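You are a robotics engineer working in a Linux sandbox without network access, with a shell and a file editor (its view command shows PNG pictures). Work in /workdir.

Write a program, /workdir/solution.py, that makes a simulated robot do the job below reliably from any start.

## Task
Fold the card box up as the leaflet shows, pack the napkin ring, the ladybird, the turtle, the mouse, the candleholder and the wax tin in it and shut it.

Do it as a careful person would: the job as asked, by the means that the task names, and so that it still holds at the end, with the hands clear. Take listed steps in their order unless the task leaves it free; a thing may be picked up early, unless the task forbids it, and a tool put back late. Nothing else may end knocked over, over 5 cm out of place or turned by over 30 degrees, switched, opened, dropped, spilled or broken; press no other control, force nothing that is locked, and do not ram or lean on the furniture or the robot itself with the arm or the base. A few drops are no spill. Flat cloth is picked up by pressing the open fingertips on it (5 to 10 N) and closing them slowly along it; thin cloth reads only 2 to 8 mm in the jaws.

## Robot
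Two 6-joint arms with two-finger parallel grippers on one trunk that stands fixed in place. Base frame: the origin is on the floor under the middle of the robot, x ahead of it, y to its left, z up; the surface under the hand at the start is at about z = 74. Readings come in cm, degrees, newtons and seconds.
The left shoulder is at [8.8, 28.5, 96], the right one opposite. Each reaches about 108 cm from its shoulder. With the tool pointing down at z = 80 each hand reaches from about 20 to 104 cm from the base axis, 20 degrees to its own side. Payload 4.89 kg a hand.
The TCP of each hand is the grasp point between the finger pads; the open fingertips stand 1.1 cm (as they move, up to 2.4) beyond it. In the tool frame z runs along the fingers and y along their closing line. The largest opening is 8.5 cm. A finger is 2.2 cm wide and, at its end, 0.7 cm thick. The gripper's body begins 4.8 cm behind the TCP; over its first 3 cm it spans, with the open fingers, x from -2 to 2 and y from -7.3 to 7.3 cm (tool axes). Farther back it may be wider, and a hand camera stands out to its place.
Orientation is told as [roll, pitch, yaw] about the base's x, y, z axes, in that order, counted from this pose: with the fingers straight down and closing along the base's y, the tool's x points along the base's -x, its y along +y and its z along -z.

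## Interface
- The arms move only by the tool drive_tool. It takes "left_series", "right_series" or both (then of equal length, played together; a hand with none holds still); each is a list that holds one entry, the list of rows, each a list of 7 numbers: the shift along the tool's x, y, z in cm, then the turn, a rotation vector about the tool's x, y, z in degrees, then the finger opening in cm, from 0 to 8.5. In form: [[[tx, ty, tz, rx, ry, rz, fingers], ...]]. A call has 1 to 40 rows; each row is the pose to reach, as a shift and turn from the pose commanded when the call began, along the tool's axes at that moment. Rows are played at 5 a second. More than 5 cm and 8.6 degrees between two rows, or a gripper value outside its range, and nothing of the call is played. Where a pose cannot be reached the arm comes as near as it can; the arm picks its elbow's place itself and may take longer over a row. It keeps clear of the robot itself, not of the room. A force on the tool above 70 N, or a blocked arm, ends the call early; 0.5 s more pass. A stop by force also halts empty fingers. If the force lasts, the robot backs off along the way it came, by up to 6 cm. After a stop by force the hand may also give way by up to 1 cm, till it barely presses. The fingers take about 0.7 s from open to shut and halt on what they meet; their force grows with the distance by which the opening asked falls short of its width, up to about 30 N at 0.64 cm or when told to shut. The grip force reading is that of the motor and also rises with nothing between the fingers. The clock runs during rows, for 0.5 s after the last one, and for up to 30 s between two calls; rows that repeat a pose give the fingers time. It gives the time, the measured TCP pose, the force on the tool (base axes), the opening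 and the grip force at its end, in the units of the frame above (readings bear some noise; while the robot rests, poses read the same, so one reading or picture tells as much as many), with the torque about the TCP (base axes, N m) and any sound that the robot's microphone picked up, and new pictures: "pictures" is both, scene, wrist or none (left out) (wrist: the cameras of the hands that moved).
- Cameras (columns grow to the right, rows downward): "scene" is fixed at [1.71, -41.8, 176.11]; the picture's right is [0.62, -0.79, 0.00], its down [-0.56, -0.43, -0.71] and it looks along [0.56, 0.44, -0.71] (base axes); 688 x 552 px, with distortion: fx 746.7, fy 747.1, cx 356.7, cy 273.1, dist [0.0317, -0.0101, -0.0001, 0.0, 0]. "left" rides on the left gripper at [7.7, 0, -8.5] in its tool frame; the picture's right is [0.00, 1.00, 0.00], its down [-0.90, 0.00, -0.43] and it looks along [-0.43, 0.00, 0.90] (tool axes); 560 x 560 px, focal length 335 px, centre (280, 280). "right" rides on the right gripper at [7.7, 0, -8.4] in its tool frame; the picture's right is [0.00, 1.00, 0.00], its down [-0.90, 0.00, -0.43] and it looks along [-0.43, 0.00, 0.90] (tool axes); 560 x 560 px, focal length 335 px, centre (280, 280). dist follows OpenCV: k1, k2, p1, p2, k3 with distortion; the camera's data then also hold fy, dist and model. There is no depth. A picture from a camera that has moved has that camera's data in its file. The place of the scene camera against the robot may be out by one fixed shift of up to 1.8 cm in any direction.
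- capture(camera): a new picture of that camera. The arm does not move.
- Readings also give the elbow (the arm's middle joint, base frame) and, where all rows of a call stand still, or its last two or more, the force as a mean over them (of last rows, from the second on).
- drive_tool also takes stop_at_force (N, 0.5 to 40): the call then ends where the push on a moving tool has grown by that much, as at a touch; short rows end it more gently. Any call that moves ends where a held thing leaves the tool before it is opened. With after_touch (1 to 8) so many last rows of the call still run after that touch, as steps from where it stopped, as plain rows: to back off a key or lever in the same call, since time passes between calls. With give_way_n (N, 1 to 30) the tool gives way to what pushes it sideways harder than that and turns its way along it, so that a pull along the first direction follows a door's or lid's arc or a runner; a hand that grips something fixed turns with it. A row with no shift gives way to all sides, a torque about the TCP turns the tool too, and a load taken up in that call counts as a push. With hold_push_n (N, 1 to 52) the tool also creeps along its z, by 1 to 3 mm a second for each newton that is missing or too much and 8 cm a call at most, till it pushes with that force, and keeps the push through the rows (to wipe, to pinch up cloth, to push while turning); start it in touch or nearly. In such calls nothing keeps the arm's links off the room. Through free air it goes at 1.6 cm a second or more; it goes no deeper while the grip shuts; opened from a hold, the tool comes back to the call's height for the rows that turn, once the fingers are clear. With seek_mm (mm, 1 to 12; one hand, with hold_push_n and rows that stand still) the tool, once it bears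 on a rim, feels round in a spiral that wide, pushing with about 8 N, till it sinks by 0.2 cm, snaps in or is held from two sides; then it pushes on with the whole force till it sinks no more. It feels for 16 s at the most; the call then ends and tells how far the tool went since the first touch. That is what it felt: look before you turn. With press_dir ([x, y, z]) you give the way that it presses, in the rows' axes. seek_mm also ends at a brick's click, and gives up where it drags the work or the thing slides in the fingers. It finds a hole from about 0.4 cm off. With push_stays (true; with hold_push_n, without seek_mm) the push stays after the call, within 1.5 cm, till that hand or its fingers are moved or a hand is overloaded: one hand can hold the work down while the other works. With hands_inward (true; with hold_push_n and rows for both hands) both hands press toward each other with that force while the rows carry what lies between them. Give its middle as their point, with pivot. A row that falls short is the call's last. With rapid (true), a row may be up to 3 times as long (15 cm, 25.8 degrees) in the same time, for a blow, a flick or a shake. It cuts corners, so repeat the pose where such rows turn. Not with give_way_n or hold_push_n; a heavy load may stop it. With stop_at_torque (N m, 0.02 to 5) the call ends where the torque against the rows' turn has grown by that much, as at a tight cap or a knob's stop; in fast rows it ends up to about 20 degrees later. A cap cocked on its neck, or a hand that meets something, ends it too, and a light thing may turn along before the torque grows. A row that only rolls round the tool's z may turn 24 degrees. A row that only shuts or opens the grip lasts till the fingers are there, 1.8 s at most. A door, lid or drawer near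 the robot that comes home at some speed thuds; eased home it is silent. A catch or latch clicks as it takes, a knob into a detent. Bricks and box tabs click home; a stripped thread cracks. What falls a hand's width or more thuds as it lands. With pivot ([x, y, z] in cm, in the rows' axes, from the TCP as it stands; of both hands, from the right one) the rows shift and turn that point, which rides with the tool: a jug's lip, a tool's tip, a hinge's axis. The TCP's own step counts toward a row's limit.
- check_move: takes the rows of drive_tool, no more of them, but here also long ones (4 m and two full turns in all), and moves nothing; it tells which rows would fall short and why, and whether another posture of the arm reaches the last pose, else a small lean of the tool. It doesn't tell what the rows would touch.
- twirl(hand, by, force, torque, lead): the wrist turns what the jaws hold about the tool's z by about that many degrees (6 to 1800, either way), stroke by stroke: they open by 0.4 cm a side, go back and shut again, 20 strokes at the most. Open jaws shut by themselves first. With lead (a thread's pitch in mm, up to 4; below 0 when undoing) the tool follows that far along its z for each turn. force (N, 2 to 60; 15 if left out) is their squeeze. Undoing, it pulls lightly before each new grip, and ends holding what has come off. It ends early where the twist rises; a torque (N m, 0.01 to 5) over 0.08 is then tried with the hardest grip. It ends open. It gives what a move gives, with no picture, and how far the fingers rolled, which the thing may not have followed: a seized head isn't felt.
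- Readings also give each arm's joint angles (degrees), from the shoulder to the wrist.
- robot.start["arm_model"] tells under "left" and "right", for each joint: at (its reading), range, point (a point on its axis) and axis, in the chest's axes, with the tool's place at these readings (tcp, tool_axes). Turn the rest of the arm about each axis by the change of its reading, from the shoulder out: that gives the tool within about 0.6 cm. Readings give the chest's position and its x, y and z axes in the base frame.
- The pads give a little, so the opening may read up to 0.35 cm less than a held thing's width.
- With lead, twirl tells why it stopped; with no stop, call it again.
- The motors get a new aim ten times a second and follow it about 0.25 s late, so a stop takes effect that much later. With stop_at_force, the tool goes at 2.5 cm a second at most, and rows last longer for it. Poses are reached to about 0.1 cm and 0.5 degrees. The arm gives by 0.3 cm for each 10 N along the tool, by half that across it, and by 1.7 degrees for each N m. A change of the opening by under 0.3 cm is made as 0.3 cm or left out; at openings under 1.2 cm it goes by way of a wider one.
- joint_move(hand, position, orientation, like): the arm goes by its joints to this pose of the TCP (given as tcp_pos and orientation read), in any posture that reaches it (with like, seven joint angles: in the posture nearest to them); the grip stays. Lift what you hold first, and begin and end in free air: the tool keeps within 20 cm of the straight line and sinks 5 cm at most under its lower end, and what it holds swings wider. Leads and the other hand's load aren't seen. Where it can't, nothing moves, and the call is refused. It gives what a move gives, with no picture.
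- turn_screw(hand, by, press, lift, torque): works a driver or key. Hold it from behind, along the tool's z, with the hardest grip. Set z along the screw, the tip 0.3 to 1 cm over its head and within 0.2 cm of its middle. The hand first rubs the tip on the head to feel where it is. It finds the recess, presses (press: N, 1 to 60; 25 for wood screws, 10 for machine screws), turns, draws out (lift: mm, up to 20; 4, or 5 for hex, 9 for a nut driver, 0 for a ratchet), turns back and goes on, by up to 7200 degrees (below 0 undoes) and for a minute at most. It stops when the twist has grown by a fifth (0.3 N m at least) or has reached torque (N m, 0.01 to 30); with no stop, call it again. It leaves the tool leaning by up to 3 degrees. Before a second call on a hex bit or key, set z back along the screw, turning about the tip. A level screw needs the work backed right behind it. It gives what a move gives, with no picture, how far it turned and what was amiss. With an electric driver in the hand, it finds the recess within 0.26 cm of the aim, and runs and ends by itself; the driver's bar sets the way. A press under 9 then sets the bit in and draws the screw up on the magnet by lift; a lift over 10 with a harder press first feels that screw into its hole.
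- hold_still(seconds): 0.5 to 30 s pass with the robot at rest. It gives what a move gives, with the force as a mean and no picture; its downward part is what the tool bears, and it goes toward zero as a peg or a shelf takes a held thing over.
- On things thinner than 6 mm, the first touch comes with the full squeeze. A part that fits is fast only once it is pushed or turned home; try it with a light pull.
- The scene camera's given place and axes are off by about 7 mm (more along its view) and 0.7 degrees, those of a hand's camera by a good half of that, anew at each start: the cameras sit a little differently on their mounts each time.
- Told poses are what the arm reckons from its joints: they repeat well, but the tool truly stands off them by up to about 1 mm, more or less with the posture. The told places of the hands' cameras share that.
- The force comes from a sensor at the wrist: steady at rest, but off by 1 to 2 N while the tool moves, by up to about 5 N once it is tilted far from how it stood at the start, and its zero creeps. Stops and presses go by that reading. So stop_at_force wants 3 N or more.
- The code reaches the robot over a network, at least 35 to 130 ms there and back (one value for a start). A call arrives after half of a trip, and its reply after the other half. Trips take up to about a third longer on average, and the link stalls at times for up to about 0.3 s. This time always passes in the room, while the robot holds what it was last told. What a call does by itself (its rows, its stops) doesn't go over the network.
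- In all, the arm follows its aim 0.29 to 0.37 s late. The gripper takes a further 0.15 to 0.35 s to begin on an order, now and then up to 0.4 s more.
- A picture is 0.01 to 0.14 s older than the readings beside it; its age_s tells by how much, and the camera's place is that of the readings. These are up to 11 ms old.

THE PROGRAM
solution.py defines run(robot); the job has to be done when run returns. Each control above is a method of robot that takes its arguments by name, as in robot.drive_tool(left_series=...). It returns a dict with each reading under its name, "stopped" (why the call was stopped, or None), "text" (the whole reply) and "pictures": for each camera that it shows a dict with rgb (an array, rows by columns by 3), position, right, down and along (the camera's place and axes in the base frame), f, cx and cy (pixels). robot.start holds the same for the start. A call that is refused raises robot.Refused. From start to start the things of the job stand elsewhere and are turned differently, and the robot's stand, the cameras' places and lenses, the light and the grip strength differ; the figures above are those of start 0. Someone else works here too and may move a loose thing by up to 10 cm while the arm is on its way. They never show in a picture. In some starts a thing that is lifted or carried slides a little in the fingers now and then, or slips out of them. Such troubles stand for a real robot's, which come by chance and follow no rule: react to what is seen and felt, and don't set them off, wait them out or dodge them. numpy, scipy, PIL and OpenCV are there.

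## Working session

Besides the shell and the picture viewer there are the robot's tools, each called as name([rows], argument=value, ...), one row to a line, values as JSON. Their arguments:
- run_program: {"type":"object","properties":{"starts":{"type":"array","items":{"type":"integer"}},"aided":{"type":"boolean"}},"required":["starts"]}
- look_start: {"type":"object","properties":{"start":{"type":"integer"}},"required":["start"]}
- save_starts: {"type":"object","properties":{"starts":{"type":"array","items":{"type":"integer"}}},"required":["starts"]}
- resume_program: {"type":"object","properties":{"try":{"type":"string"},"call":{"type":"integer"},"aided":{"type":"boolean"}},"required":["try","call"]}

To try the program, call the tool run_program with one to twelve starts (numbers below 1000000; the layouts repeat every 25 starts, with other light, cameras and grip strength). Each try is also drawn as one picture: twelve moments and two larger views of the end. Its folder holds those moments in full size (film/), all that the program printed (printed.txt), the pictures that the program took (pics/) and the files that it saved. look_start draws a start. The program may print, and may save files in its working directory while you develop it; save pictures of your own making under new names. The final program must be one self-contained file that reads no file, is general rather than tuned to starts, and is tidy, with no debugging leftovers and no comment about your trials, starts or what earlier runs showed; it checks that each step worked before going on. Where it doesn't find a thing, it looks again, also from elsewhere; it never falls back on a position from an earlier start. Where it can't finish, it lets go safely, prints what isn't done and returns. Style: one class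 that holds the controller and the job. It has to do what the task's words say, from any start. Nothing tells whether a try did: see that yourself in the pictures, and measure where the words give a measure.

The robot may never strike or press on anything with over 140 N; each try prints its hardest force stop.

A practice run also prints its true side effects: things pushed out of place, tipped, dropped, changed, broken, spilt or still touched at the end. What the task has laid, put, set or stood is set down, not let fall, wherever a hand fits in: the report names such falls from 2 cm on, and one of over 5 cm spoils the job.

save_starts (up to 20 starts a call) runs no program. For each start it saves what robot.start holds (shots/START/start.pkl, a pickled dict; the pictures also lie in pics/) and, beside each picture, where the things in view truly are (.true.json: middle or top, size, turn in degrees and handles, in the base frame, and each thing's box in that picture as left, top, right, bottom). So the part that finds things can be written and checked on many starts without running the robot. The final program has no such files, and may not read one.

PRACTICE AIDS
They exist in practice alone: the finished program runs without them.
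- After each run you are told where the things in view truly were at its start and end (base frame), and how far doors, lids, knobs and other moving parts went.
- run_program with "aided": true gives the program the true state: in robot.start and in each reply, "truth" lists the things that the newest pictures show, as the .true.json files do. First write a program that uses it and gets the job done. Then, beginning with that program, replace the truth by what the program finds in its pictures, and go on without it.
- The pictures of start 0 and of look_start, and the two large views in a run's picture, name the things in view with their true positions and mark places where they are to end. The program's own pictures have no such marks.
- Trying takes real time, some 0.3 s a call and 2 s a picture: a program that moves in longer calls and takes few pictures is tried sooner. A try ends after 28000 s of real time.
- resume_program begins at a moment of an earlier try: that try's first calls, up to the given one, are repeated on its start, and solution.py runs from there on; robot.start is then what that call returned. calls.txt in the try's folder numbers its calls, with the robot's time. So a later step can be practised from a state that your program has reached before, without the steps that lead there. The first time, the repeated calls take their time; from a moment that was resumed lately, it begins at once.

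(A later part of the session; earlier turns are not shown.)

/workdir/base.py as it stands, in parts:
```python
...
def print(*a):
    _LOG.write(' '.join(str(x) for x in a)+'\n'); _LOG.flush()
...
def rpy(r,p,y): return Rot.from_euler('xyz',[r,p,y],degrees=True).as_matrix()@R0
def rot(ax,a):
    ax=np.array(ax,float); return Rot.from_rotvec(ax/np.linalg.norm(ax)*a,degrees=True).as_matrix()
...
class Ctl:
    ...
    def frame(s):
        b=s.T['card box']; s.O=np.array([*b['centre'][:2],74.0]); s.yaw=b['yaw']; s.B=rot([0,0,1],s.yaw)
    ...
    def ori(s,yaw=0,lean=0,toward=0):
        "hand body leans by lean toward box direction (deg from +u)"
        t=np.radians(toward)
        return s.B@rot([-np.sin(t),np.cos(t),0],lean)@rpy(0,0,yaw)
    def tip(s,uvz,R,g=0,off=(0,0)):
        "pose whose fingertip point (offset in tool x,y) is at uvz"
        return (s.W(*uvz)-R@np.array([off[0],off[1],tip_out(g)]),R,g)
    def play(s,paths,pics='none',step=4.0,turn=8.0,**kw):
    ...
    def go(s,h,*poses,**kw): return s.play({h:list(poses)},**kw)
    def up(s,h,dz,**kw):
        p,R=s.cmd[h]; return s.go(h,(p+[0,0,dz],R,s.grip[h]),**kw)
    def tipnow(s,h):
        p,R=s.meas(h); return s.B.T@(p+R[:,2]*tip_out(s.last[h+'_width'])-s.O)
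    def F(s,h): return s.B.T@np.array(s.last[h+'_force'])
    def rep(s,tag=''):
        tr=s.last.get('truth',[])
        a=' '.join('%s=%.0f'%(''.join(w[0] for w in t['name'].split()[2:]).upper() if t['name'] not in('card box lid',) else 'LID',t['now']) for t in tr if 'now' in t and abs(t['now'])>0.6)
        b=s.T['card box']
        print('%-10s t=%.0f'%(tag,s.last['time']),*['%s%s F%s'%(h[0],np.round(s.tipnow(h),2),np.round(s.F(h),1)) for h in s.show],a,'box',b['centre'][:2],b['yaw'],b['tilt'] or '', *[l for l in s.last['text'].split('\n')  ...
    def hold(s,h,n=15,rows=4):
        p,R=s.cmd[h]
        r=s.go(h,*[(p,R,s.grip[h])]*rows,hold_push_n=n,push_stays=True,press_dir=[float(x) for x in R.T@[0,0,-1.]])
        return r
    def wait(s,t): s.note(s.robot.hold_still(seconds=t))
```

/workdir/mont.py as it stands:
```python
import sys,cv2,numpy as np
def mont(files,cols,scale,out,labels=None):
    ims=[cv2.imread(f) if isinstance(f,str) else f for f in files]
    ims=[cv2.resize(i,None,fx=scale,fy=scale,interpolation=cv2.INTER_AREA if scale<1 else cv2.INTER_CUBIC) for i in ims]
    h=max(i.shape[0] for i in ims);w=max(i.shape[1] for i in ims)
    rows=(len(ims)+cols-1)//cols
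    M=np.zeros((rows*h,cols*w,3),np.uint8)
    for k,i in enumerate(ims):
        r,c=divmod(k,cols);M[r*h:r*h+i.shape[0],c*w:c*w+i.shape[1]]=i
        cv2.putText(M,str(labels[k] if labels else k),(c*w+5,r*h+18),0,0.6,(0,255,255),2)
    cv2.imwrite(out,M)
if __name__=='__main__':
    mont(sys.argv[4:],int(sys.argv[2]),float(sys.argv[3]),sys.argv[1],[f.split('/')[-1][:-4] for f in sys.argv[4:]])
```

run_program(starts=[3], aided=true)

```text
start 3: the program ran to its end; ended at 26 s after 15 calls; force stops 0; side effects: order box is still touched; picture: runs/010_start3/film.png
truly, at the start (base frame, cm): card box middle [75.4, 12.0, 74.1], turned -6.0 degrees; napkin ring middle [67.6, -29.0, 75.0], turned 23.0 degrees; card box inside top [75.4, 12.2, 74.3], turned -6.0 degrees; ladybird middle [64.8, -10.8, 74.9], turned -47.0 degrees; turtle middle [84.8, -27.3, 74.9], turned -127.0 degrees; mouse middle [85.8, -11.8, 75.0], turned 107.0 degrees; candleholder middle [74.7, -22.2, 75.0], turned 144.0 degrees; wax tin middle [73.8, -13.3, 74.9], turned -23.0 degrees; card box left side middle [63.9, 13.1, 74.1], turned to 0.0 degrees (shut 90.0, open 0.0); card box left back ear middle [65.0, 24.1, 74.1], turned to 0.0 degrees (shut 90.0, open 0.0); card box left front ear middle [62.8, 1.9, 74.1], turned to -0.0 degrees (shut 90.0, open 0.0); card box left lid wing middle [67.0, 34.9, 74.1], turned to 0.0 degrees (shut 90.0, open 0.0); card box back wall middle [76.5, 23.0, 74.1], turned to -0.0 degrees (shut 90.0, open 0.0); card box lid middle [77.5, 33.5, 74.1], turned to 0.0 degrees (shut 90.0, open 0.0); card box front wall middle [74.3, 1.0, 74.1], turned to -0.0 degrees (shut 90.0, open 0.0); card box wall top middle [74.1, -1.7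, 74.1], turned to -0.0 degrees (shut 90.0, open 0.0)
truly, at the end (base frame, cm): card box middle [75.9, 12.1, 74.1], turned -6.0 degrees; napkin ring middle [67.6, -29.0, 75.0], turned 23.0 degrees; card box inside top [76.0, 12.3, 74.3], turned -6.0 degrees; ladybird middle [64.8, -10.8, 74.9], turned -47.0 degrees; turtle middle [84.8, -27.3, 74.9], turned -127.0 degrees; mouse middle [85.8, -11.8, 75.0], turned 107.0 degrees; candleholder middle [74.7, -22.2, 75.0], turned 144.0 degrees; wax tin middle [73.8, -13.3, 74.9], turned -23.0 degrees; card box left side middle [64.5, 13.4, 74.2], turned to 1.9 degrees (shut 90.0, open 0.0); card box front wall middle [74.7, 1.1, 74.1], turned to 0.0 degrees (shut 90.0, open 0.0); card box right side middle [87.4, 10.8, 74.1], turned to 0.1 degrees (shut 90.0, open 0.0); card box right front ear middle [86.2, -0.3, 74.2], turned to 0.0 degrees (shut 90.0, open 0.0); card box wall top middle [74.4, -1.6, 74.2], turned to -0.0 degrees (shut 90.0, open 0.0); card box left back ear middle [65.7, 24.4, 74.2], turned to 0.0 degrees (shut 90.0, open 0.0); card box inner wall middle [74.1, -4.3, 74.2], turned to -0.0 degrees (shut 90.0, open 0.0); card box left front ear middle [63.2, 2.3, 74.2], turned to 0.0 degrees (shut 90.0, open 0.0)
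truly, parts that move: card box left side turns from 90 (shut) to 0 (open) degrees: 0 at the start, 0 to 1.9 on the way, 1.9 at the end; card box left back ear turns from 90 (shut) to 0 (open) degrees: 0 at the start, 0 to 0 on the way, 0 at the end; card box left front ear turns from 90 (shut) to 0 (open) degrees: -0 at the start, -0 to -0 on the way, 0 at the end; card box left lid wing turns from 90 (shut) to 0 (open) degrees: 0 at the start, 0 to 0 on the way, 0 at the end; card box back wall turns from 90 (shut) to 0 (open) degrees: -0 at the start, -0 to -0 on the way, 0 at the end; card box lid turns from 90 (shut) to 0 (open) degrees: 0 at the start, 0 to 0 on the way, 0 at the end; card box front wall turns from 90 (shut) to 0 (open) degrees: -0 at the start, -0 to -0 on the way, 0 at the end; card box wall top turns from 90 (shut) to 0 (open) degrees: -0 at the start, -0 to -0 on the way, -0 at the end
```

```bash
cd /workdir; ./L
```

```text
/workdir/runs/010_start3
hold       t=6 l[-15.8    1.99   8.1 ] F[ 0.1 -0.5  0.1]  box [75.5, 12.0] -5.0 
low        t=8 l[-15.75   2.01   0.04] F[-1.7  0.6  3.6]  box [75.5, 12.0] -5.0 
push       t=10 l[-14.87   1.96   0.03] F[-11.1   1.7   5.3]  box [75.6, 12.1] -6.0 
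arc        t=12 l[-13.93   1.98   2.33] F[ 0.  -0.4 -0.6] LS=1 box [75.6, 12.1] -6.0 
rel        t=14 l[-15.95   2.     1.93] F[ 0.5 -0.2 -0.2] LS=1 box [75.7, 12.1] -6.0 
low        t=15 l[-15.71   2.01   0.03] F[-1.5 -0.4  4.8] LS=1 box [75.7, 12.1] -6.0 
push       t=16 l[-14.94   2.01   0.04] F[-15.1   1.    7.4]  box [75.7, 12.1] -6.0 
arc        t=18 l[-13.79   2.05   2.38] F[-0.2 -0.2 -0.7]  box [75.9, 12.1] -6.0 
rel        t=19 l[-16.01   2.     1.95] F[ 0.3  0.1 -0.6]  box [75.9, 12.1] -6.0 
low        t=20 l[-15.73   1.98   0.03] F[-1.2  0.4  4.2]  box [75.9, 12.1] -6.0 
push       t=22 l[-14.94   1.96   0.04] F[-8.5  0.4  5.2]  box [75.9, 12.1] -6.0 
arc        t=24 l[-14.08   1.98   2.39] F[-0.2 -0.1 -0.5] LS=2 box [75.9, 12.1] -6.0 
rel        t=26 l[-15.96   1.94   1.94] F[ 0.3 -0.3 -0.1] LS=2 box [75.9, 12.1] -6.0 
```

```bash
cd /workdir && cat base.py > solution.py; cat >> solution.py <<'E'
def run(robot):
    c=Ctl(robot); c.frame(); t0=time.time(); c.show=['left']
    # right camera looks along +y
    Rr=rot([1,0,0],90-25.5)@rpy(0,0,90)
    c.go('right',(np.array([68,-10,98.]),Rr,8.5))
    cam=c.cmd['right'][0]+Rr@[7.7,0,-8.4]; print(cam, Rr@[-.43,0,.9])
    for yaw,g,d,dz in ((0,0,22,-1),(90,0,22,-1),(90,8.5,22,-1),(90,4,24,-1),(0,8.5,32,-8),(90,8.5,32,-8)):
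        c.go('left',(np.array([cam[0],cam[1]+d,cam[2]+dz+4]),rpy(0,0,-yaw),g),(np.array([cam[0],cam[1]+d,cam[2]+dz+4]),rpy(0,0,-yaw),g))
        r=robot.capture(camera='right'); print(yaw,g,c.last['left_tcp_pos'],c.last['left_orientation'],c.last['left_width'])
    c.go('left',c.tip((-14-1.1-0.6,2,12),c.ori(),0))
    Rr=c.ori(0,25,-70)
    c.go('right',c.tip((4,-4,12),Rr))
    c.go('right',c.tip((4,-4,0.7),Rr)); 
    c.hold('right',35,6); c.rep('hold')
    for name,Rl,g,off in (('side',c.ori(),0,(-1.1,0)),('back',c.ori(90),0,(0,-0.7)),('inner',c.ori(90,5,180),5,(0,2.5))):
        c.frame()
        T=lambda u,v,z:c.tip((u,v,z),Rl,g,off)
        c.go('left',T(-14.6,2,2));c.go('left',T(-14.6,2,0.03));c.rep(name)
        c.go('left',T(-13.55,2,0.03),step=0.3);c.rep('push')
        for v in (2.4,2.8,3.2,2.4,1.6):
            c.go('left',T(-13.55,v,0.03),step=0.1);c.rep('slide')
        c.go('left',T(-13.55,2,0.03),step=0.1)
        for z in (0.15,0.3,0.45,0.6,0.75,0.9,1.1,1.3):
            c.go('left',T(-13.55+4.8-np.sqrt(4.8**2-z*z),2,z),step=0.05);c.rep('lift %.2f'%z)
        c.go('left',T(-16,2,2));c.rep('rel')
E
```

```text
(no output)
```

run_program(starts=[3], aided=true)

```text
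start 3: the program ran to its end; ended at 113 s after 71 calls; force stops 0; side effects: order box is still touched; picture: runs/011_start3/film.png
truly, at the start (base frame, cm): card box middle [75.4, 12.0, 74.1], turned -6.0 degrees; napkin ring middle [67.6, -29.0, 75.0], turned 23.0 degrees; card box inside top [75.4, 12.2, 74.3], turned -6.0 degrees; ladybird middle [64.8, -10.8, 74.9], turned -47.0 degrees; turtle middle [84.8, -27.3, 74.9], turned -127.0 degrees; mouse middle [85.8, -11.8, 75.0], turned 107.0 degrees; candleholder middle [74.7, -22.2, 75.0], turned 144.0 degrees; wax tin middle [73.8, -13.3, 74.9], turned -23.0 degrees; card box left side middle [63.9, 13.1, 74.1], turned to 0.0 degrees (shut 90.0, open 0.0); card box left back ear middle [65.0, 24.1, 74.1], turned to 0.0 degrees (shut 90.0, open 0.0); card box left front ear middle [62.8, 1.9, 74.1], turned to -0.0 degrees (shut 90.0, open 0.0); card box left lid wing middle [67.0, 34.9, 74.1], turned to 0.0 degrees (shut 90.0, open 0.0); card box back wall middle [76.5, 23.0, 74.1], turned to -0.0 degrees (shut 90.0, open 0.0); card box lid middle [77.5, 33.5, 74.1], turned to 0.0 degrees (shut 90.0, open 0.0); card box front wall middle [74.3, 1.0, 74.1], turned to -0.0 degrees (shut 90.0, open 0.0); card box wall top middle [74.1, -1.7, 74.1], turned to -0.0 degrees (shut 90.0, open 0.0)
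truly, at the end (base frame, cm): card box middle [76.0, 12.2, 74.1], turned -7.0 degrees; napkin ring middle [67.6, -29.0, 75.0], turned 23.0 degrees; card box inside top [76.0, 12.4, 74.3], turned -7.0 degrees; ladybird middle [64.8, -10.8, 74.9], turned -47.0 degrees; turtle middle [84.8, -27.3, 74.9], turned -127.0 degrees; mouse middle [85.8, -11.8, 75.0], turned 107.0 degrees; candleholder middle [74.7, -22.2, 75.0], turned 144.0 degrees; wax tin middle [73.8, -13.3, 74.9], turned -23.0 degrees; card box left side middle [64.5, 13.7, 74.2], turned to 0.3 degrees (shut 90.0, open 0.0); card box front wall middle [74.6, 1.3, 74.2], turned to 0.1 degrees (shut 90.0, open 0.0); card box right side middle [87.4, 10.8, 74.1], turned to 0.1 degrees (shut 90.0, open 0.0); card box right front ear middle [86.0, -0.4, 74.2], turned to 0.0 degrees (shut 90.0, open 0.0); card box wall top middle [74.2, -1.5, 74.2], turned to -0.0 degrees (shut 90.0, open 0.0); card box left back ear middle [65.9, 24.6, 74.2], turned to 0.0 degrees (shut 90.0, open 0.0); card box inner wall middle [73.9, -4.1, 74.2], turned to -0.0 degrees (shut 90.0, open 0.0); card box left front ear middle [63.1, 2.5, 74.2], turned to -0.0 degrees (shut 90.0, open 0.0)
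truly, parts that move: card box left side turns from 90 (shut) to 0 (open) degrees: 0 at the start, 0 to 6.5 on the way, 0.3 at the end; card box left back ear turns from 90 (shut) to 0 (open) degrees: 0 at the start, 0 to 0 on the way, 0 at the end; card box left front ear turns from 90 (shut) to 0 (open) degrees: -0 at the start, -0 to -0 on the way, -0 at the end; card box left lid wing turns from 90 (shut) to 0 (open) degrees: 0 at the start, 0 to 0 on the way, 0 at the end; card box back wall turns from 90 (shut) to 0 (open) degrees: -0 at the start, -0 to -0 on the way, 0 at the end; card box lid turns from 90 (shut) to 0 (open) degrees: 0 at the start, 0 to 0 on the way, 0 at the end; card box front wall turns from 90 (shut) to 0 (open) degrees: -0 at the start, -0 to 0.1 on the way, 0.1 at the end; card box wall top turns from 90 (shut) to 0 (open) degrees: -0 at the start, -0 to -0 on the way, -0 at the end
```

```bash
cd /workdir; ./L; d=$(ls -d runs/* | tail -1); python3 mont.py v/a.png 3 1.1 $(ls $d/pics/*_right.png | tail -6)
```

```text
/workdir/runs/011_start3
[ 68.         -20.89665183  94.66638652] [0.         0.99744653 0.00065169]
0 0 [68.03, 1.1, 97.64] [0.1, 0.1, 0.2] 0.0
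90 0 [68.03, 1.12, 97.66] [0.1, 0.0, -90.1] 0.0
90 8.5 [68.03, 1.12, 97.66] [0.1, 0.0, -90.1] 8.53
90 4 [68.0, 3.15, 97.66] [0.1, -0.2, -90.1] 4.05
0 8.5 [67.98, 11.1, 90.7] [-0.1, 0.1, -0.1] 8.53
90 8.5 [67.99, 11.09, 90.69] [0.0, 0.0, -90.0] 8.53
hold       t=29 l[-15.75   1.99  12.1 ] F[ 0.  -0.2 -0.1]  box [75.4, 12.0] -5.0 
side       t=32 l[-15.71   2.02   0.04] F[-0.2 -0.4 -0.1]  box [75.5, 12.0] -5.0 
push       t=33 l[-14.82   2.06   0.04] F[-6.6  1.2  0.6]  box [75.5, 12.1] -6.0 
slide      t=35 l[-14.76   2.35   0.04] F[-4.  -2.6  0.9]  box [75.6, 12.1] -6.0 
slide      t=36 l[-14.7    2.8    0.04] F[-1.1 -1.5  0.7]  box [75.7, 12.1] -6.0 
slide      t=38 l[-14.69   3.27   0.04] F[-1.  -1.6  0.5]  box [75.7, 12.1] -6.0 
slide      t=40 l[-14.67   2.49   0.05] F[-2.6  2.   0.8]  box [75.7, 12.1] -6.0 
slide      t=42 l[-14.68   1.7    0.04] F[-3.2  1.8  1. ]  box [75.7, 12.1] -6.0 
lift 0.15  t=45 l[-14.69   2.05   0.14] F[-2.2 -0.2 -0.6] LS=1 box [75.7, 12.1] -6.0 
lift 0.30  t=46 l[-14.67   2.02   0.28] F[-2.3 -0.4 -0.3] LS=1 box [75.7, 12.1] -6.0 
lift 0.45  t=48 l[-14.63   2.01   0.47] F[-0.1 -0.4 -0.3] LS=1 box [75.7, 12.1] -6.0 
lift 0.60  t=49 l[-14.57   1.99   0.59] F[ 0.2 -0.6 -0.4] LS=1 box [75.7, 12.1] -6.0 
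lift 0.75  t=51 l[-14.57   2.07   0.74] F[-0.1 -0.3 -0.4] LS=1 box [75.7, 12.1] -6.0 
lift 0.90  t=52 l[-14.55   2.02   0.9 ] F[-0.2 -0.3 -0.4] LS=1 box [75.7, 12.1] -6.0 
lift 1.10  t=54 l[-14.56   2.     1.09] F[-0.1 -0.4 -0.4] LS=1 box [75.7, 12.1] -6.0 
lift 1.30  t=56 l[-14.41   2.08   1.34] F[-0.1 -0.3 -0.8] LS=1 box [75.7, 12.1] -6.0 
rel        t=57 l[-17.06   2.08   1.99] F[ 0.1  0.  -0.1] LS=1 box [75.7, 12.1] -6.0 
back       t=61 l[-15.33   1.98   0.06] F[ 0.1 -0.5  0.1] LS=1 box [75.7, 12.1] -6.0 
push       t=62 l[-14.44   1.99   0.03] F[-6.4  0.   2.6] LS=1 box [75.7, 12.1] -6.0 
slide      t=64 l[-14.38   2.31   0.06] F[-3.8 -3.7  1.3] LS=1 box [75.8, 12.2] -6.0 
slide      t=65 l[-14.35   2.7    0.04] F[-4.  -3.2  1.6] LS=1 box [75.8, 12.2] -6.0 
slide      t=66 l[-14.32   3.07   0.04] F[-3.9 -3.4  1.2] LS=1 box [75.8, 12.2] -7.0 
slide      t=69 l[-14.34   2.58   0.04] F[-2.9  2.2  1.5] LS=1 box [75.8, 12.2] -7.0 
slide      t=71 l[-14.35   1.72   0.05] F[-2.6  2.4  1.6] LS=1 box [75.8, 12.2] -7.0 
lift 0.15  t=74 l[-14.32   1.95   0.04] F[-3.3 -1.9 -0.1] LS=1 box [75.8, 12.2] -7.0 
lift 0.30  t=75 l[-14.31   2.05   0.22] F[-3.1 -0.4 -1.4] LS=2 box [75.8, 12.2] -7.0 
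lift 0.45  t=77 l[-14.22   2.03   0.49] F[ 0.1 -0.4 -0.4] LS=1 box [75.8, 12.2] -7.0 
lift 0.60  t=78 l[-14.18   2.02   0.61] F[-0.2 -0.2 -0.6] LS=1 box [75.8, 12.2] -7.0 
lift 0.75  t=80 l[-14.2    1.98   0.76] F[ 0.   0.  -0.4] LS=1 box [75.8, 12.2] -7.0 
lift 0.90  t=81 l[-14.19   1.99   0.88] F[ 0.  -0.2 -0.3] LS=1 box [75.8, 12.2] -7.0 
lift 1.10  t=83 l[-14.14   2.04   1.1 ] F[ 0.2 -0.2 -0.4] LS=1 box [75.8, 12.2] -7.0 
lift 1.30  t=84 l[-14.01   2.01   1.27] F[ 0.1 -0.5 -0.5] LS=1 box [75.8, 12.2] -7.0 
rel        t=85 l[-16.66   2.     1.97] F[ 0.1 -0.7 -0.3] LS=1 box [75.8, 12.2] -7.0 
inner      t=88 l[-12.1    2.02   0.39] F[-0.5 -0.2  2.9] LS=1 box [75.8, 12.2] -7.0 
push       t=89 l[-11.28   2.03   0.35] F[-6.8 -0.6  5.2] LS=1 box [75.8, 12.2] -7.0 
slide      t=91 l[-11.25   2.3    0.37] F[-4.8 -4.8  3.5] LS=1 box [75.9, 12.2] -7.0 
slide      t=92 l[-11.21   2.65   0.36] F[-5.3 -4.7  3.1] LS=1 box [75.9, 12.3] -7.0 
slide      t=94 l[-11.17   2.96   0.36] F[-5.2 -5.7  4.9] LS=1 box [75.9, 12.3] -7.0 
slide      t=96 l[-11.17   2.65   0.37] F[-4.5  5.   5.4]  box [75.9, 12.3] -7.0 
slide      t=98 l[-11.19   1.8    0.37] F[-4.5  3.9  3.4]  box [75.9, 12.2] -7.0 
lift 0.15  t=101 l[-11.2    1.97   0.39] F[-3.2 -2.3  1. ]  box [75.9, 12.2] -7.0 
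lift 0.30  t=102 l[-11.2    2.01   0.43] F[-3.  -1.8 -0.7] LS=1 box [75.9, 12.3] -7.0 
lift 0.45  t=104 l[-11.18   2.     0.54] F[-5.  -0.7 -0.8] LS=2 box [76.0, 12.3] -7.0 
lift 0.60  t=106 l[-11.18   2.03   0.65] F[-3.2 -0.4 -1.6] LS=4 box [76.0, 12.3] -7.0 
lift 0.75  t=107 l[-11.17   2.01   0.82] F[-3.4 -0.7 -1.7] LS=5 box [76.0, 12.3] -7.0 
lift 0.90  t=108 l[-11.13   2.02   0.92] F[-5.5 -0.7 -2. ] LS=6 box [76.0, 12.3] -7.0 
lift 1.10  t=110 l[-10.84   2.02   1.34] F[ 0.  -0.3 -0.3]  box [76.0, 12.2] -7.0 
lift 1.30  t=112 l[-10.8    2.01   1.51] F[-0.  -0.5 -0.3]  box [76.0, 12.2] -7.0 
rel        t=113 l[-13.5    2.07   2.27] F[ 0.4 -0.6  0.1]  box [76.0, 12.2] -7.0 
```

View /workdir/v/a.png

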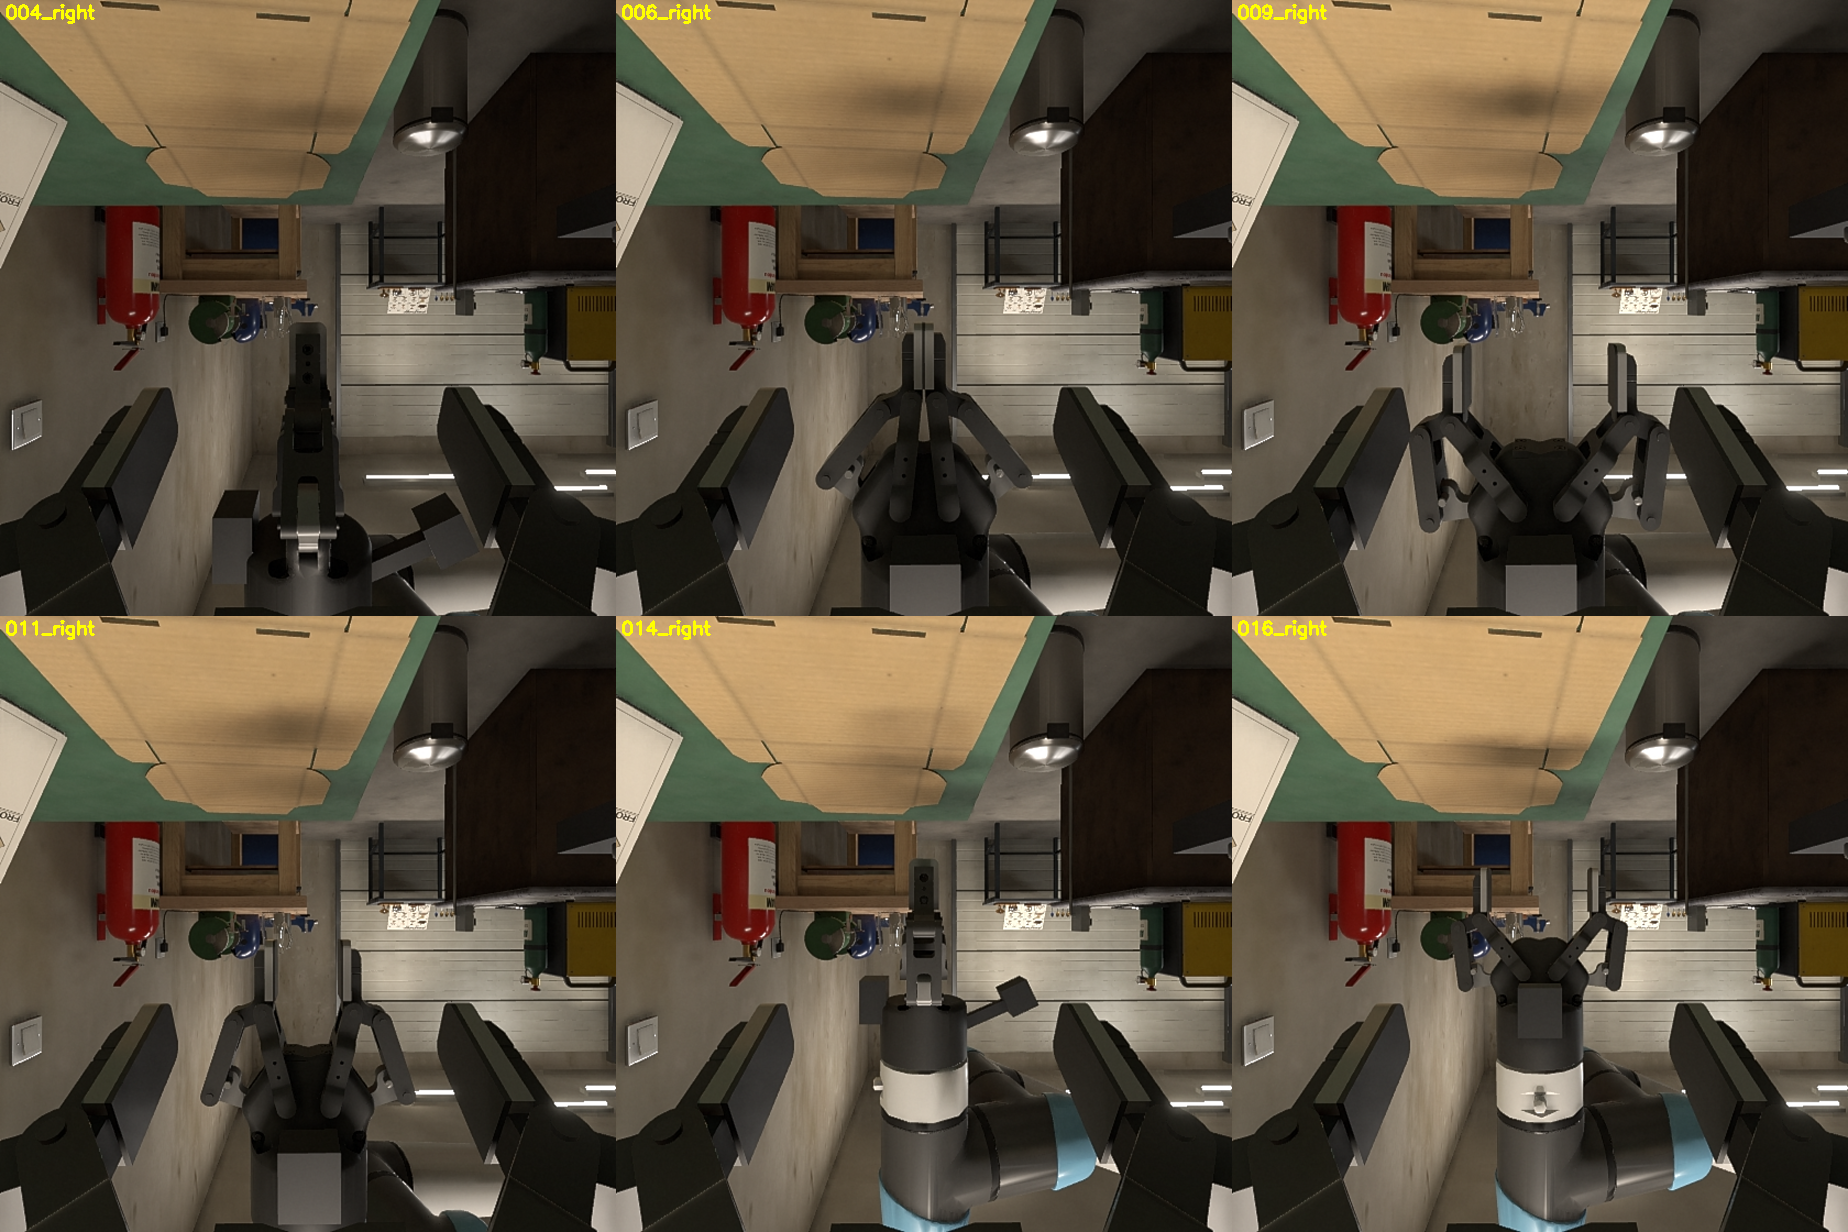

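```bash
cd /workdir && sed -i "s/'%s=%.0f'%/'%s=%.1f'%/" base.py && cat base.py > solution.py; cat >> solution.py <<'E'
def run(robot):
    c=Ctl(robot); c.frame(); t0=time.time(); c.show=['left']
    Rl=c.ori()
    for u in (-16,-11,-5):
        c.go('left',c.tip((u,2,1),Rl))
        out=[]
        for z in ((0.1,0,-0.1,-0.3) if u<-15 else (0.35,0.25,0.15,0.05,-0.15)):
            c.go('left',c.tip((u,2,z),Rl),step=0.3); out.append((round(c.tipnow('left')[2],2),c.last['left_force'][2]))
        print(u,np.array(out).tolist()); c.up('left',1)
    c.go('left',c.tip((-15.7,2,3),Rl))
    Rr=c.ori(0,25,-70)
    c.go('right',c.tip((4,-4,12),Rr))
    c.go('right',c.tip((4,-4,0.7),Rr)); 
    c.hold('right',40,6); c.rep('hold')
    for name,Rl,g,off in (('side',c.ori(0,4,0),0,(-1.1,0)),('back',c.ori(90,4,0),0,(0,-0.7))):
        c.frame()
        T=lambda u,v,z:c.tip((u,v,z),Rl,g,off)
        c.go('left',T(-14.6,2,2));c.go('left',T(-14.6,2,-0.05));c.rep(name)
        u=-13.4
        c.go('left',T(u,2,-0.05),step=0.3);c.rep('push')
        for z in (0.15,0.3,0.45,0.6,0.75,0.9,1.1,1.3,1.6,2,2.4):
            u+=np.clip((9+c.F('left')[0])/30,-0.05,0.15)
            c.go('left',T(u+4.8-np.sqrt(4.8**2-z*z),2,z),step=0.07);c.rep('lift %.2f'%z)
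            if abs(c.F('left')[0])<1: break
        print(c.last['left_orientation'])
        c.go('left',T(-16,2,2));c.rep('rel')
        if c.T['card box left side']['now']>6: break
E
```

```text
(no output)
```

run_program(starts=[3], aided=true)

```text
start 3: the program ran to its end; ended at 61 s after 48 calls; force stops 0; side effects: order box is still touched; picture: runs/012_start3/film.png
truly, at the start (base frame, cm): card box middle [75.4, 12.0, 74.1], turned -6.0 degrees; napkin ring middle [67.6, -29.0, 75.0], turned 23.0 degrees; card box inside top [75.4, 12.2, 74.3], turned -6.0 degrees; ladybird middle [64.8, -10.8, 74.9], turned -47.0 degrees; turtle middle [84.8, -27.3, 74.9], turned -127.0 degrees; mouse middle [85.8, -11.8, 75.0], turned 107.0 degrees; candleholder middle [74.7, -22.2, 75.0], turned 144.0 degrees; wax tin middle [73.8, -13.3, 74.9], turned -23.0 degrees; card box left side middle [63.9, 13.1, 74.1], turned to 0.0 degrees (shut 90.0, open 0.0); card box left back ear middle [65.0, 24.1, 74.1], turned to 0.0 degrees (shut 90.0, open 0.0); card box left front ear middle [62.8, 1.9, 74.1], turned to -0.0 degrees (shut 90.0, open 0.0); card box left lid wing middle [67.0, 34.9, 74.1], turned to 0.0 degrees (shut 90.0, open 0.0); card box back wall middle [76.5, 23.0, 74.1], turned to -0.0 degrees (shut 90.0, open 0.0); card box lid middle [77.5, 33.5, 74.1], turned to 0.0 degrees (shut 90.0, open 0.0); card box front wall middle [74.3, 1.0, 74.1], turned to -0.0 degrees (shut 90.0, open 0.0); card box wall top middle [74.1, -1.7, 74.1], turned to -0.0 degrees (shut 90.0, open 0.0)
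truly, at the end (base frame, cm): card box middle [75.9, 12.1, 74.1], turned -6.0 degrees; napkin ring middle [67.6, -29.0, 75.0], turned 23.0 degrees; card box inside top [75.9, 12.3, 74.3], turned -6.0 degrees; ladybird middle [64.8, -10.8, 74.9], turned -47.0 degrees; turtle middle [84.8, -27.3, 74.9], turned -127.0 degrees; mouse middle [85.8, -11.8, 75.0], turned 107.0 degrees; candleholder middle [74.7, -22.2, 75.0], turned 144.0 degrees; wax tin middle [73.8, -13.3, 74.9], turned -23.0 degrees; card box left side middle [64.4, 13.3, 74.2], turned to 0.0 degrees (shut 90.0, open 0.0); card box front wall middle [74.7, 1.1, 74.2], turned to 0.1 degrees (shut 90.0, open 0.0); card box right side middle [87.4, 10.9, 74.1], turned to 0.1 degrees (shut 90.0, open 0.0); card box right front ear middle [86.2, -0.3, 74.2], turned to 0.0 degrees (shut 90.0, open 0.0); card box wall top middle [74.4, -1.6, 74.2], turned to -0.0 degrees (shut 90.0, open 0.0); card box left back ear middle [65.6, 24.3, 74.2], turned to 0.1 degrees (shut 90.0, open 0.0); card box inner wall middle [74.2, -4.3, 74.2], turned to -0.0 degrees (shut 90.0, open 0.0); card box left front ear middle [63.2, 2.1, 74.2], turned to 0.0 degrees (shut 90.0, open 0.0)
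truly, parts that move: card box left side turns from 90 (shut) to 0 (open) degrees: 0 at the start, 0 to 12 on the way, 0 at the end; card box left back ear turns from 90 (shut) to 0 (open) degrees: 0 at the start, 0 to 0.1 on the way, 0.1 at the end; card box left front ear turns from 90 (shut) to 0 (open) degrees: -0 at the start, -0 to -0 on the way, 0 at the end; card box left lid wing turns from 90 (shut) to 0 (open) degrees: 0 at the start, 0 to 0 on the way, 0 at the end; card box back wall turns from 90 (shut) to 0 (open) degrees: -0 at the start, -0 to -0 on the way, 0 at the end; card box lid turns from 90 (shut) to 0 (open) degrees: 0 at the start, 0 to 0 on the way, 0 at the end; card box front wall turns from 90 (shut) to 0 (open) degrees: -0 at the start, -0 to 0.1 on the way, 0.1 at the end; card box wall top turns from 90 (shut) to 0 (open) degrees: -0 at the start, -0 to -0 on the way, -0 at the end
```

```bash
cd /workdir; ./L
```

```text
/workdir/runs/012_start3
-16 [[0.06, -0.1], [0.04, 1.8], [0.04, 2.9], [0.03, 7.3]]
-11 [[0.35, 0.5], [0.33, 2.6], [0.33, 5.0], [0.32, 7.3], [0.31, 11.9]]
-5 [[0.35, 0.4], [0.34, 2.2], [0.34, 4.7], [0.33, 6.5], [0.32, 10.8]]
hold       t=29 l[-15.8    1.97   3.08] F[ 0.1 -0.5 -0.4]  box [75.5, 12.0] -5.0 
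side       t=32 l[-15.7    2.04   0.11] F[-0.2  0.2  0.6]  box [75.5, 12.0] -5.0 
push       t=33 l[-14.85   2.05   0.11] F[-12.3   2.    6.5]  box [75.6, 12.1] -6.0 
lift 0.15  t=34 l[-14.81   2.06   0.11] F[-8.7  0.6  0.9]  box [75.7, 12.1] -6.0 
lift 0.30  t=36 l[-14.8    2.07   0.15] F[-8.1  1.  -0.5]  box [75.7, 12.1] -6.0 
lift 0.45  t=37 l[-14.77   2.08   0.38] F[-7.7  0.4 -1.2] LS=2.8 box [75.7, 12.1] -6.0 
lift 0.60  t=38 l[-14.76   2.1    0.44] F[-7.6  2.8 -1.8] LS=3.6 box [75.7, 12.1] -6.0 
lift 0.75  t=40 l[-14.74   2.11   0.56] F[-7.2  0.4 -2.5] LS=5.2 box [75.7, 12.1] -6.0 
lift 0.90  t=41 l[-14.68   2.12   0.69] F[-10.    2.8  -2.1] LS=6.4 box [75.8, 12.1] -6.0 
lift 1.10  t=42 l[-14.2    2.     1.15] F[-0.2 -0.4 -1. ]  box [75.8, 12.1] -6.0 
[0.0, 4.3, -6.0]
rel        t=43 l[-17.08   2.01   2.08] F[ 0.  -0.3 -0.6]  box [75.8, 12.1] -6.0 
back       t=47 l[-15.23   2.01   0.08] F[-1.  -0.   2.2]  box [75.8, 12.1] -6.0 
push       t=48 l[-14.42   2.     0.07] F[-12.2   0.2   5.4]  box [75.8, 12.1] -6.0 
lift 0.15  t=50 l[-14.41   2.01   0.07] F[-10.    0.6   0.3]  box [75.8, 12.1] -6.0 
lift 0.30  t=51 l[-14.43   2.02   0.18] F[-7.   0.4 -1.1] LS=1.6 box [75.8, 12.1] -6.0 
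lift 0.45  t=52 l[-14.39   2.05   0.34] F[-8.7 -0.  -1.5] LS=3.3 box [75.8, 12.1] -6.0 
lift 0.60  t=54 l[-14.37   2.09   0.42] F[-8.5  0.  -2.1] LS=4.5 box [75.8, 12.1] -6.0 
lift 0.75  t=55 l[-14.33   2.09   0.59] F[-8.9  2.4 -2.3] LS=6.4 box [75.8, 12.1] -6.0 
lift 0.90  t=56 l[-14.31   2.11   0.71] F[-9.   2.6 -2.5] LS=7.8 box [75.9, 12.1] -6.0 
lift 1.10  t=57 l[-14.28   2.07   0.91] F[-8.9  2.8 -2.8] LS=10.2 box [75.9, 12.1] -6.0 
lift 1.30  t=58 l[-14.25   2.06   1.05] F[-9.2  2.6 -3.2] LS=12.0 box [75.9, 12.1] -6.0 
lift 1.60  t=60 l[-13.76   1.98   1.64] F[-0.7 -0.5 -1.3]  box [75.9, 12.1] -6.0 
[4.0, 0.1, 84.1]
rel        t=61 l[-16.67   2.01   2.01] F[ 0.  -0.1 -0.7]  box [75.9, 12.1] -6.0 
```

```bash
cd /workdir && cat base.py > solution.py; cat >> solution.py <<'E'
def run(robot):
    c=Ctl(robot); c.frame(); t0=time.time(); c.show=['left']
    Rl=c.ori(90,4,0)
    Rr=c.ori(0,25,-70)
    c.play({'right':[c.tip((4,-4,12),Rr)],'left':[c.tip((-15.5,2,6),Rl)]})
    c.go('right',c.tip((4,-4,0.7),Rr)); 
    c.hold('right',50,6); c.rep('hold')
    c.frame()
    T=lambda u,v,z:c.tip((u,v,z),Rl,0,(0,-0.7))
    c.go('left',T(-14.6,2,2));c.go('left',T(-14.6,2,-0.05))
    u=-12.9
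    c.go('left',T(u,2,-0.05),step=0.3);c.rep('push')
    for z in (0.3,0.6,0.9,1.2,1.5,1.8,2.1,2.4,2.7,3.0,3.3,3.6):
        u+=np.clip((17+c.F('left')[0])/30,-0.05,0.15)
        c.go('left',T(u+4.8-np.sqrt(4.8**2-z*z),2,z),step=0.1);c.rep('lift %.2f'%z)
        if abs(c.F('left')[0])<1: break
    c.go('left',T(-15,2,3),step=0.3);c.rep('rel')
    c.wait(3); c.rep('wait')
E
```

```text
(no output)
```

run_program(starts=[3], aided=true)

```text
start 3: the program ran to its end; ended at 38 s after 20 calls; force stops 0; side effects: order box is still touched; picture: runs/013_start3/film.png
truly, at the start (base frame, cm): card box middle [75.4, 12.0, 74.1], turned -6.0 degrees; napkin ring middle [67.6, -29.0, 75.0], turned 23.0 degrees; card box inside top [75.4, 12.2, 74.3], turned -6.0 degrees; ladybird middle [64.8, -10.8, 74.9], turned -47.0 degrees; turtle middle [84.8, -27.3, 74.9], turned -127.0 degrees; mouse middle [85.8, -11.8, 75.0], turned 107.0 degrees; candleholder middle [74.7, -22.2, 75.0], turned 144.0 degrees; wax tin middle [73.8, -13.3, 74.9], turned -23.0 degrees; card box left side middle [63.9, 13.1, 74.1], turned to 0.0 degrees (shut 90.0, open 0.0); card box left back ear middle [65.0, 24.1, 74.1], turned to 0.0 degrees (shut 90.0, open 0.0); card box left front ear middle [62.8, 1.9, 74.1], turned to -0.0 degrees (shut 90.0, open 0.0); card box left lid wing middle [67.0, 34.9, 74.1], turned to 0.0 degrees (shut 90.0, open 0.0); card box back wall middle [76.5, 23.0, 74.1], turned to -0.0 degrees (shut 90.0, open 0.0); card box lid middle [77.5, 33.5, 74.1], turned to 0.0 degrees (shut 90.0, open 0.0); card box front wall middle [74.3, 1.0, 74.1], turned to -0.0 degrees (shut 90.0, open 0.0); card box wall top middle [74.1, -1.7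, 74.1], turned to -0.0 degrees (shut 90.0, open 0.0)
truly, at the end (base frame, cm): card box middle [76.2, 12.1, 74.1], turned -6.0 degrees; napkin ring middle [67.6, -29.0, 75.0], turned 23.0 degrees; card box inside top [76.2, 12.2, 74.3], turned -6.0 degrees; ladybird middle [64.8, -10.8, 74.9], turned -47.0 degrees; turtle middle [84.8, -27.3, 74.9], turned -127.0 degrees; mouse middle [85.8, -11.8, 75.0], turned 107.0 degrees; candleholder middle [74.7, -22.2, 75.0], turned 144.0 degrees; wax tin middle [73.8, -13.3, 74.9], turned -23.0 degrees; card box left side middle [64.9, 13.3, 75.2], turned to 24.8 degrees (shut 90.0, open 0.0); card box front wall middle [75.1, 1.0, 74.2], turned to 0.1 degrees (shut 90.0, open 0.0); card box right side middle [87.7, 10.8, 74.1], turned to 0.1 degrees (shut 90.0, open 0.0); card box right front ear middle [86.5, -0.3, 74.2], turned to 0.1 degrees (shut 90.0, open 0.0); card box wall top middle [74.8, -1.7, 74.2], turned to -0.0 degrees (shut 90.0, open 0.0); card box left back ear middle [66.1, 24.2, 75.2], turned to 0.0 degrees (shut 90.0, open 0.0); card box inner wall middle [74.5, -4.4, 74.2], turned to -0.0 degrees (shut 90.0, open 0.0); card box left front ear middle [63.8, 2.1, 75.2], turned to 0.0 degrees (shut 90.0, open 0.0)
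truly, parts that move: card box left side turns from 90 (shut) to 0 (open) degrees: 0 at the start, 0 to 55.7 on the way, 24.8 at the end; card box left back ear turns from 90 (shut) to 0 (open) degrees: 0 at the start, 0 to 0 on the way, 0 at the end; card box left front ear turns from 90 (shut) to 0 (open) degrees: -0 at the start, -0 to -0 on the way, 0 at the end; card box left lid wing turns from 90 (shut) to 0 (open) degrees: 0 at the start, 0 to 0 on the way, 0 at the end; card box back wall turns from 90 (shut) to 0 (open) degrees: -0 at the start, -0 to -0 on the way, -0 at the end; card box lid turns from 90 (shut) to 0 (open) degrees: 0 at the start, 0 to 0 on the way, 0 at the end; card box front wall turns from 90 (shut) to 0 (open) degrees: -0 at the start, -0 to 0.1 on the way, 0.1 at the end; card box wall top turns from 90 (shut) to 0 (open) degrees: -0 at the start, -0 to -0 on the way, -0 at the end
```

```bash
cd /workdir; ./L
```

```text
/workdir/runs/013_start3
hold       t=7 l[-15.61   1.99   6.1 ] F[-0.1 -0.2 -0.3]  box [75.5, 12.1] -5.0 
push       t=12 l[-14.07   2.09   0.07] F[-14.2   2.2   5.2]  box [75.8, 12.1] -6.0 
lift 0.30  t=13 l[-13.93   2.11   0.22] F[-13.5   3.   -1. ] LS=1.6 box [75.9, 12.1] -6.0 
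lift 0.60  t=15 l[-13.83   2.16   0.42] F[-14.8   3.5  -1.1] LS=4.2 box [76.0, 12.1] -6.0 
lift 0.90  t=16 l[-13.73   2.18   0.69] F[-14.9   3.3  -1.6] LS=7.6 box [76.0, 12.1] -6.0 
lift 1.20  t=18 l[-13.67   2.19   1.03] F[-14.8   3.5  -1.6] LS=11.4 box [76.0, 12.1] -6.0 
lift 1.50  t=19 l[-13.46   2.18   1.36] F[-17.4   5.8  -0.7] LS=15.9 box [76.1, 12.1] -6.0 
lift 1.80  t=20 l[-13.35   2.17   1.64] F[-17.2   5.9  -0.2] LS=19.5 box [76.1, 12.1] -6.0 
lift 2.10  t=22 l[-13.2    2.17   2.01] F[-15.5   5.7   0.7] LS=24.4 box [76.2, 12.1] -6.0 
lift 2.40  t=23 l[-13.07   2.17   2.32] F[-15.    2.8   1.4] LS=28.2 box [76.2, 12.1] -6.0 
lift 2.70  t=25 l[-12.74   2.14   2.79] F[-15.6   2.7   4.1] LS=35.2 box [76.2, 12.1] -6.0 
lift 3.00  t=27 l[-12.4    2.17   3.19] F[-14.9   3.    5.7] LS=41.1 box [76.2, 12.1] -6.0 
lift 3.30  t=28 l[-12.     2.14   3.59] F[-14.    2.4   7.9] LS=47.8 box [76.2, 12.1] -6.0 
lift 3.60  t=30 l[-11.5    2.11   3.98] F[-12.3   2.9   8.7] LS=55.7 box [76.2, 12.1] -6.0 
rel        t=34 l[-15.67   1.96   3.04] F[ 0.2 -0.1 -0.3] LS=24.8 box [76.2, 12.1] -6.0 
wait       t=38 l[-15.67   1.96   3.05] F[ 0.1 -0.3 -0.5] LS=24.8 box [76.2, 12.1] -6.0 
```

```bash
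cd /workdir && cat base.py > solution.py; cat >> solution.py <<'E'
def run(robot):
    c=Ctl(robot); c.frame(); t0=time.time(); c.show=['left']
    Rl=c.ori()
    c.go('left',c.tip((-17,2,3),c.ori(90)),c.tip((-17,2,3),Rl))
    def P(a):
        A=np.radians(a)
        if a<90: return c.tip((-9.15-4.8*np.cos(A)-1.1-0.14*np.sin(A),2,max(0.2,4.0*np.sin(A)-0.3)),Rl)
        return c.tip((-9.15-3.7*np.cos(A)-1.1-0.14*np.sin(A),2,0.14+3.7*np.sin(A)-0.14*np.cos(A)),Rl)
    a=20
    c.go('left',c.tip((-15.5,2,1),Rl))
    for top in (60,90,90,110,120,130,140,140,160,175):
        c.go('left',*[P(x) for x in np.linspace(a,top,8)]); 
        c.wait(0.6); c.rep('fold%d'%top)
        a=max(20,c.T['card box left side']['now']-50)
        c.go('left',*[P(x) for x in np.linspace(top,a,8)]); c.rep('rel')
    c.wait(30); c.rep('wait')
    robot.capture(camera='scene')
E
```

```text
(no output)
```

resume_program(try="013_start3", call=20, aided=true)

```text
start 3: the program ran to its end; ended at 129 s after 34 calls; force stops 0; side effects: order box is still touched; order box left side is still touched; picture: runs/014_start3/film.png
truly, at the start (base frame, cm): card box middle [75.4, 12.0, 74.1], turned -6.0 degrees; napkin ring middle [67.6, -29.0, 75.0], turned 23.0 degrees; card box inside top [75.4, 12.2, 74.3], turned -6.0 degrees; ladybird middle [64.8, -10.8, 74.9], turned -47.0 degrees; turtle middle [84.8, -27.3, 74.9], turned -127.0 degrees; mouse middle [85.8, -11.8, 75.0], turned 107.0 degrees; candleholder middle [74.7, -22.2, 75.0], turned 144.0 degrees; wax tin middle [73.8, -13.3, 74.9], turned -23.0 degrees; card box left side middle [63.9, 13.1, 74.1], turned to 0.0 degrees (shut 90.0, open 0.0); card box left back ear middle [65.0, 24.1, 74.1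], turned to 0.0 degrees (shut 90.0, open 0.0); card box left front ear middle [62.8, 1.9, 74.1], turned to -0.0 degrees (shut 90.0, open 0.0); card box left lid wing middle [67.0, 34.9, 74.1], turned to 0.0 degrees (shut 90.0, open 0.0); card box back wall middle [76.5, 23.0, 74.1], turned to -0.0 degrees (shut 90.0, open 0.0); card box lid middle [77.5, 33.5, 74.1], turned to 0.0 degrees (shut 90.0, open 0.0); card box front wall middle [74.3, 1.0, 74.1], turned to -0.0 degrees (shut 90.0, open 0.0); card box wall top middle [74.1, -1.7, 74.1], turned to -0.0 degrees (shut 90.0, open 0.0)
truly, at the end (base frame, cm): card box middle [76.3, 12.1, 74.1], turned -6.0 degrees; napkin ring middle [67.6, -29.0, 75.0], turned 23.0 degrees; card box inside top [76.3, 12.3, 74.3], turned -6.0 degrees; ladybird middle [64.8, -10.8, 74.9], turned -47.0 degrees; turtle middle [84.8, -27.3, 74.9], turned -127.0 degrees; mouse middle [85.8, -11.8, 75.0], turned 107.0 degrees; candleholder middle [74.7, -22.2, 75.0], turned 144.0 degrees; wax tin middle [73.8, -13.3, 74.9], turned -23.0 degrees; card box left side middle [68.0, 13.0, 76.4], turned to 109.8 degrees (shut 90.0, open 0.0); card box front wall middle [75.1, 1.1, 74.2], turned to 0.1 degrees (shut 90.0, open 0.0); card box left back ear middle [67.5, 23.5, 77.0], turned to -39.8 degrees (shut 90.0, open 0.0); card box right side middle [87.8, 10.9, 74.2], turned to 0.1 degrees (shut 90.0, open 0.0); card box right front ear middle [86.5, -0.3, 74.2], turned to 0.1 degrees (shut 90.0, open 0.0); card box wall top middle [74.8, -1.6, 74.2], turned to -0.0 degrees (shut 90.0, open 0.0); card box inner wall middle [74.5, -4.3, 74.2], turned to -0.0 degrees (shut 90.0, open 0.0); card box left front ear middle [65.1, 2.7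, 77.0], turned to -39.8 degrees (shut 90.0, open 0.0)
truly, parts that move: card box left side turns from 90 (shut) to 0 (open) degrees: 0 at the start, 0 to 161.1 on the way, 109.8 at the end; card box left back ear turns from 90 (shut) to 0 (open) degrees: 0 at the start, -78.6 to 0 on the way, -39.8 at the end; card box left front ear turns from 90 (shut) to 0 (open) degrees: -0 at the start, -78.6 to -0 on the way, -39.8 at the end; card box left lid wing turns from 90 (shut) to 0 (open) degrees: 0 at the start, 0 to 0 on the way, 0 at the end; card box back wall turns from 90 (shut) to 0 (open) degrees: -0 at the start, -0 to 0.1 on the way, 0.1 at the end; card box lid turns from 90 (shut) to 0 (open) degrees: 0 at the start, 0 to 0 on the way, 0 at the end; card box front wall turns from 90 (shut) to 0 (open) degrees: -0 at the start, -0 to 0.1 on the way, 0.1 at the end; card box wall top turns from 90 (shut) to 0 (open) degrees: -0 at the start, -0 to -0 on the way, -0 at the end
```

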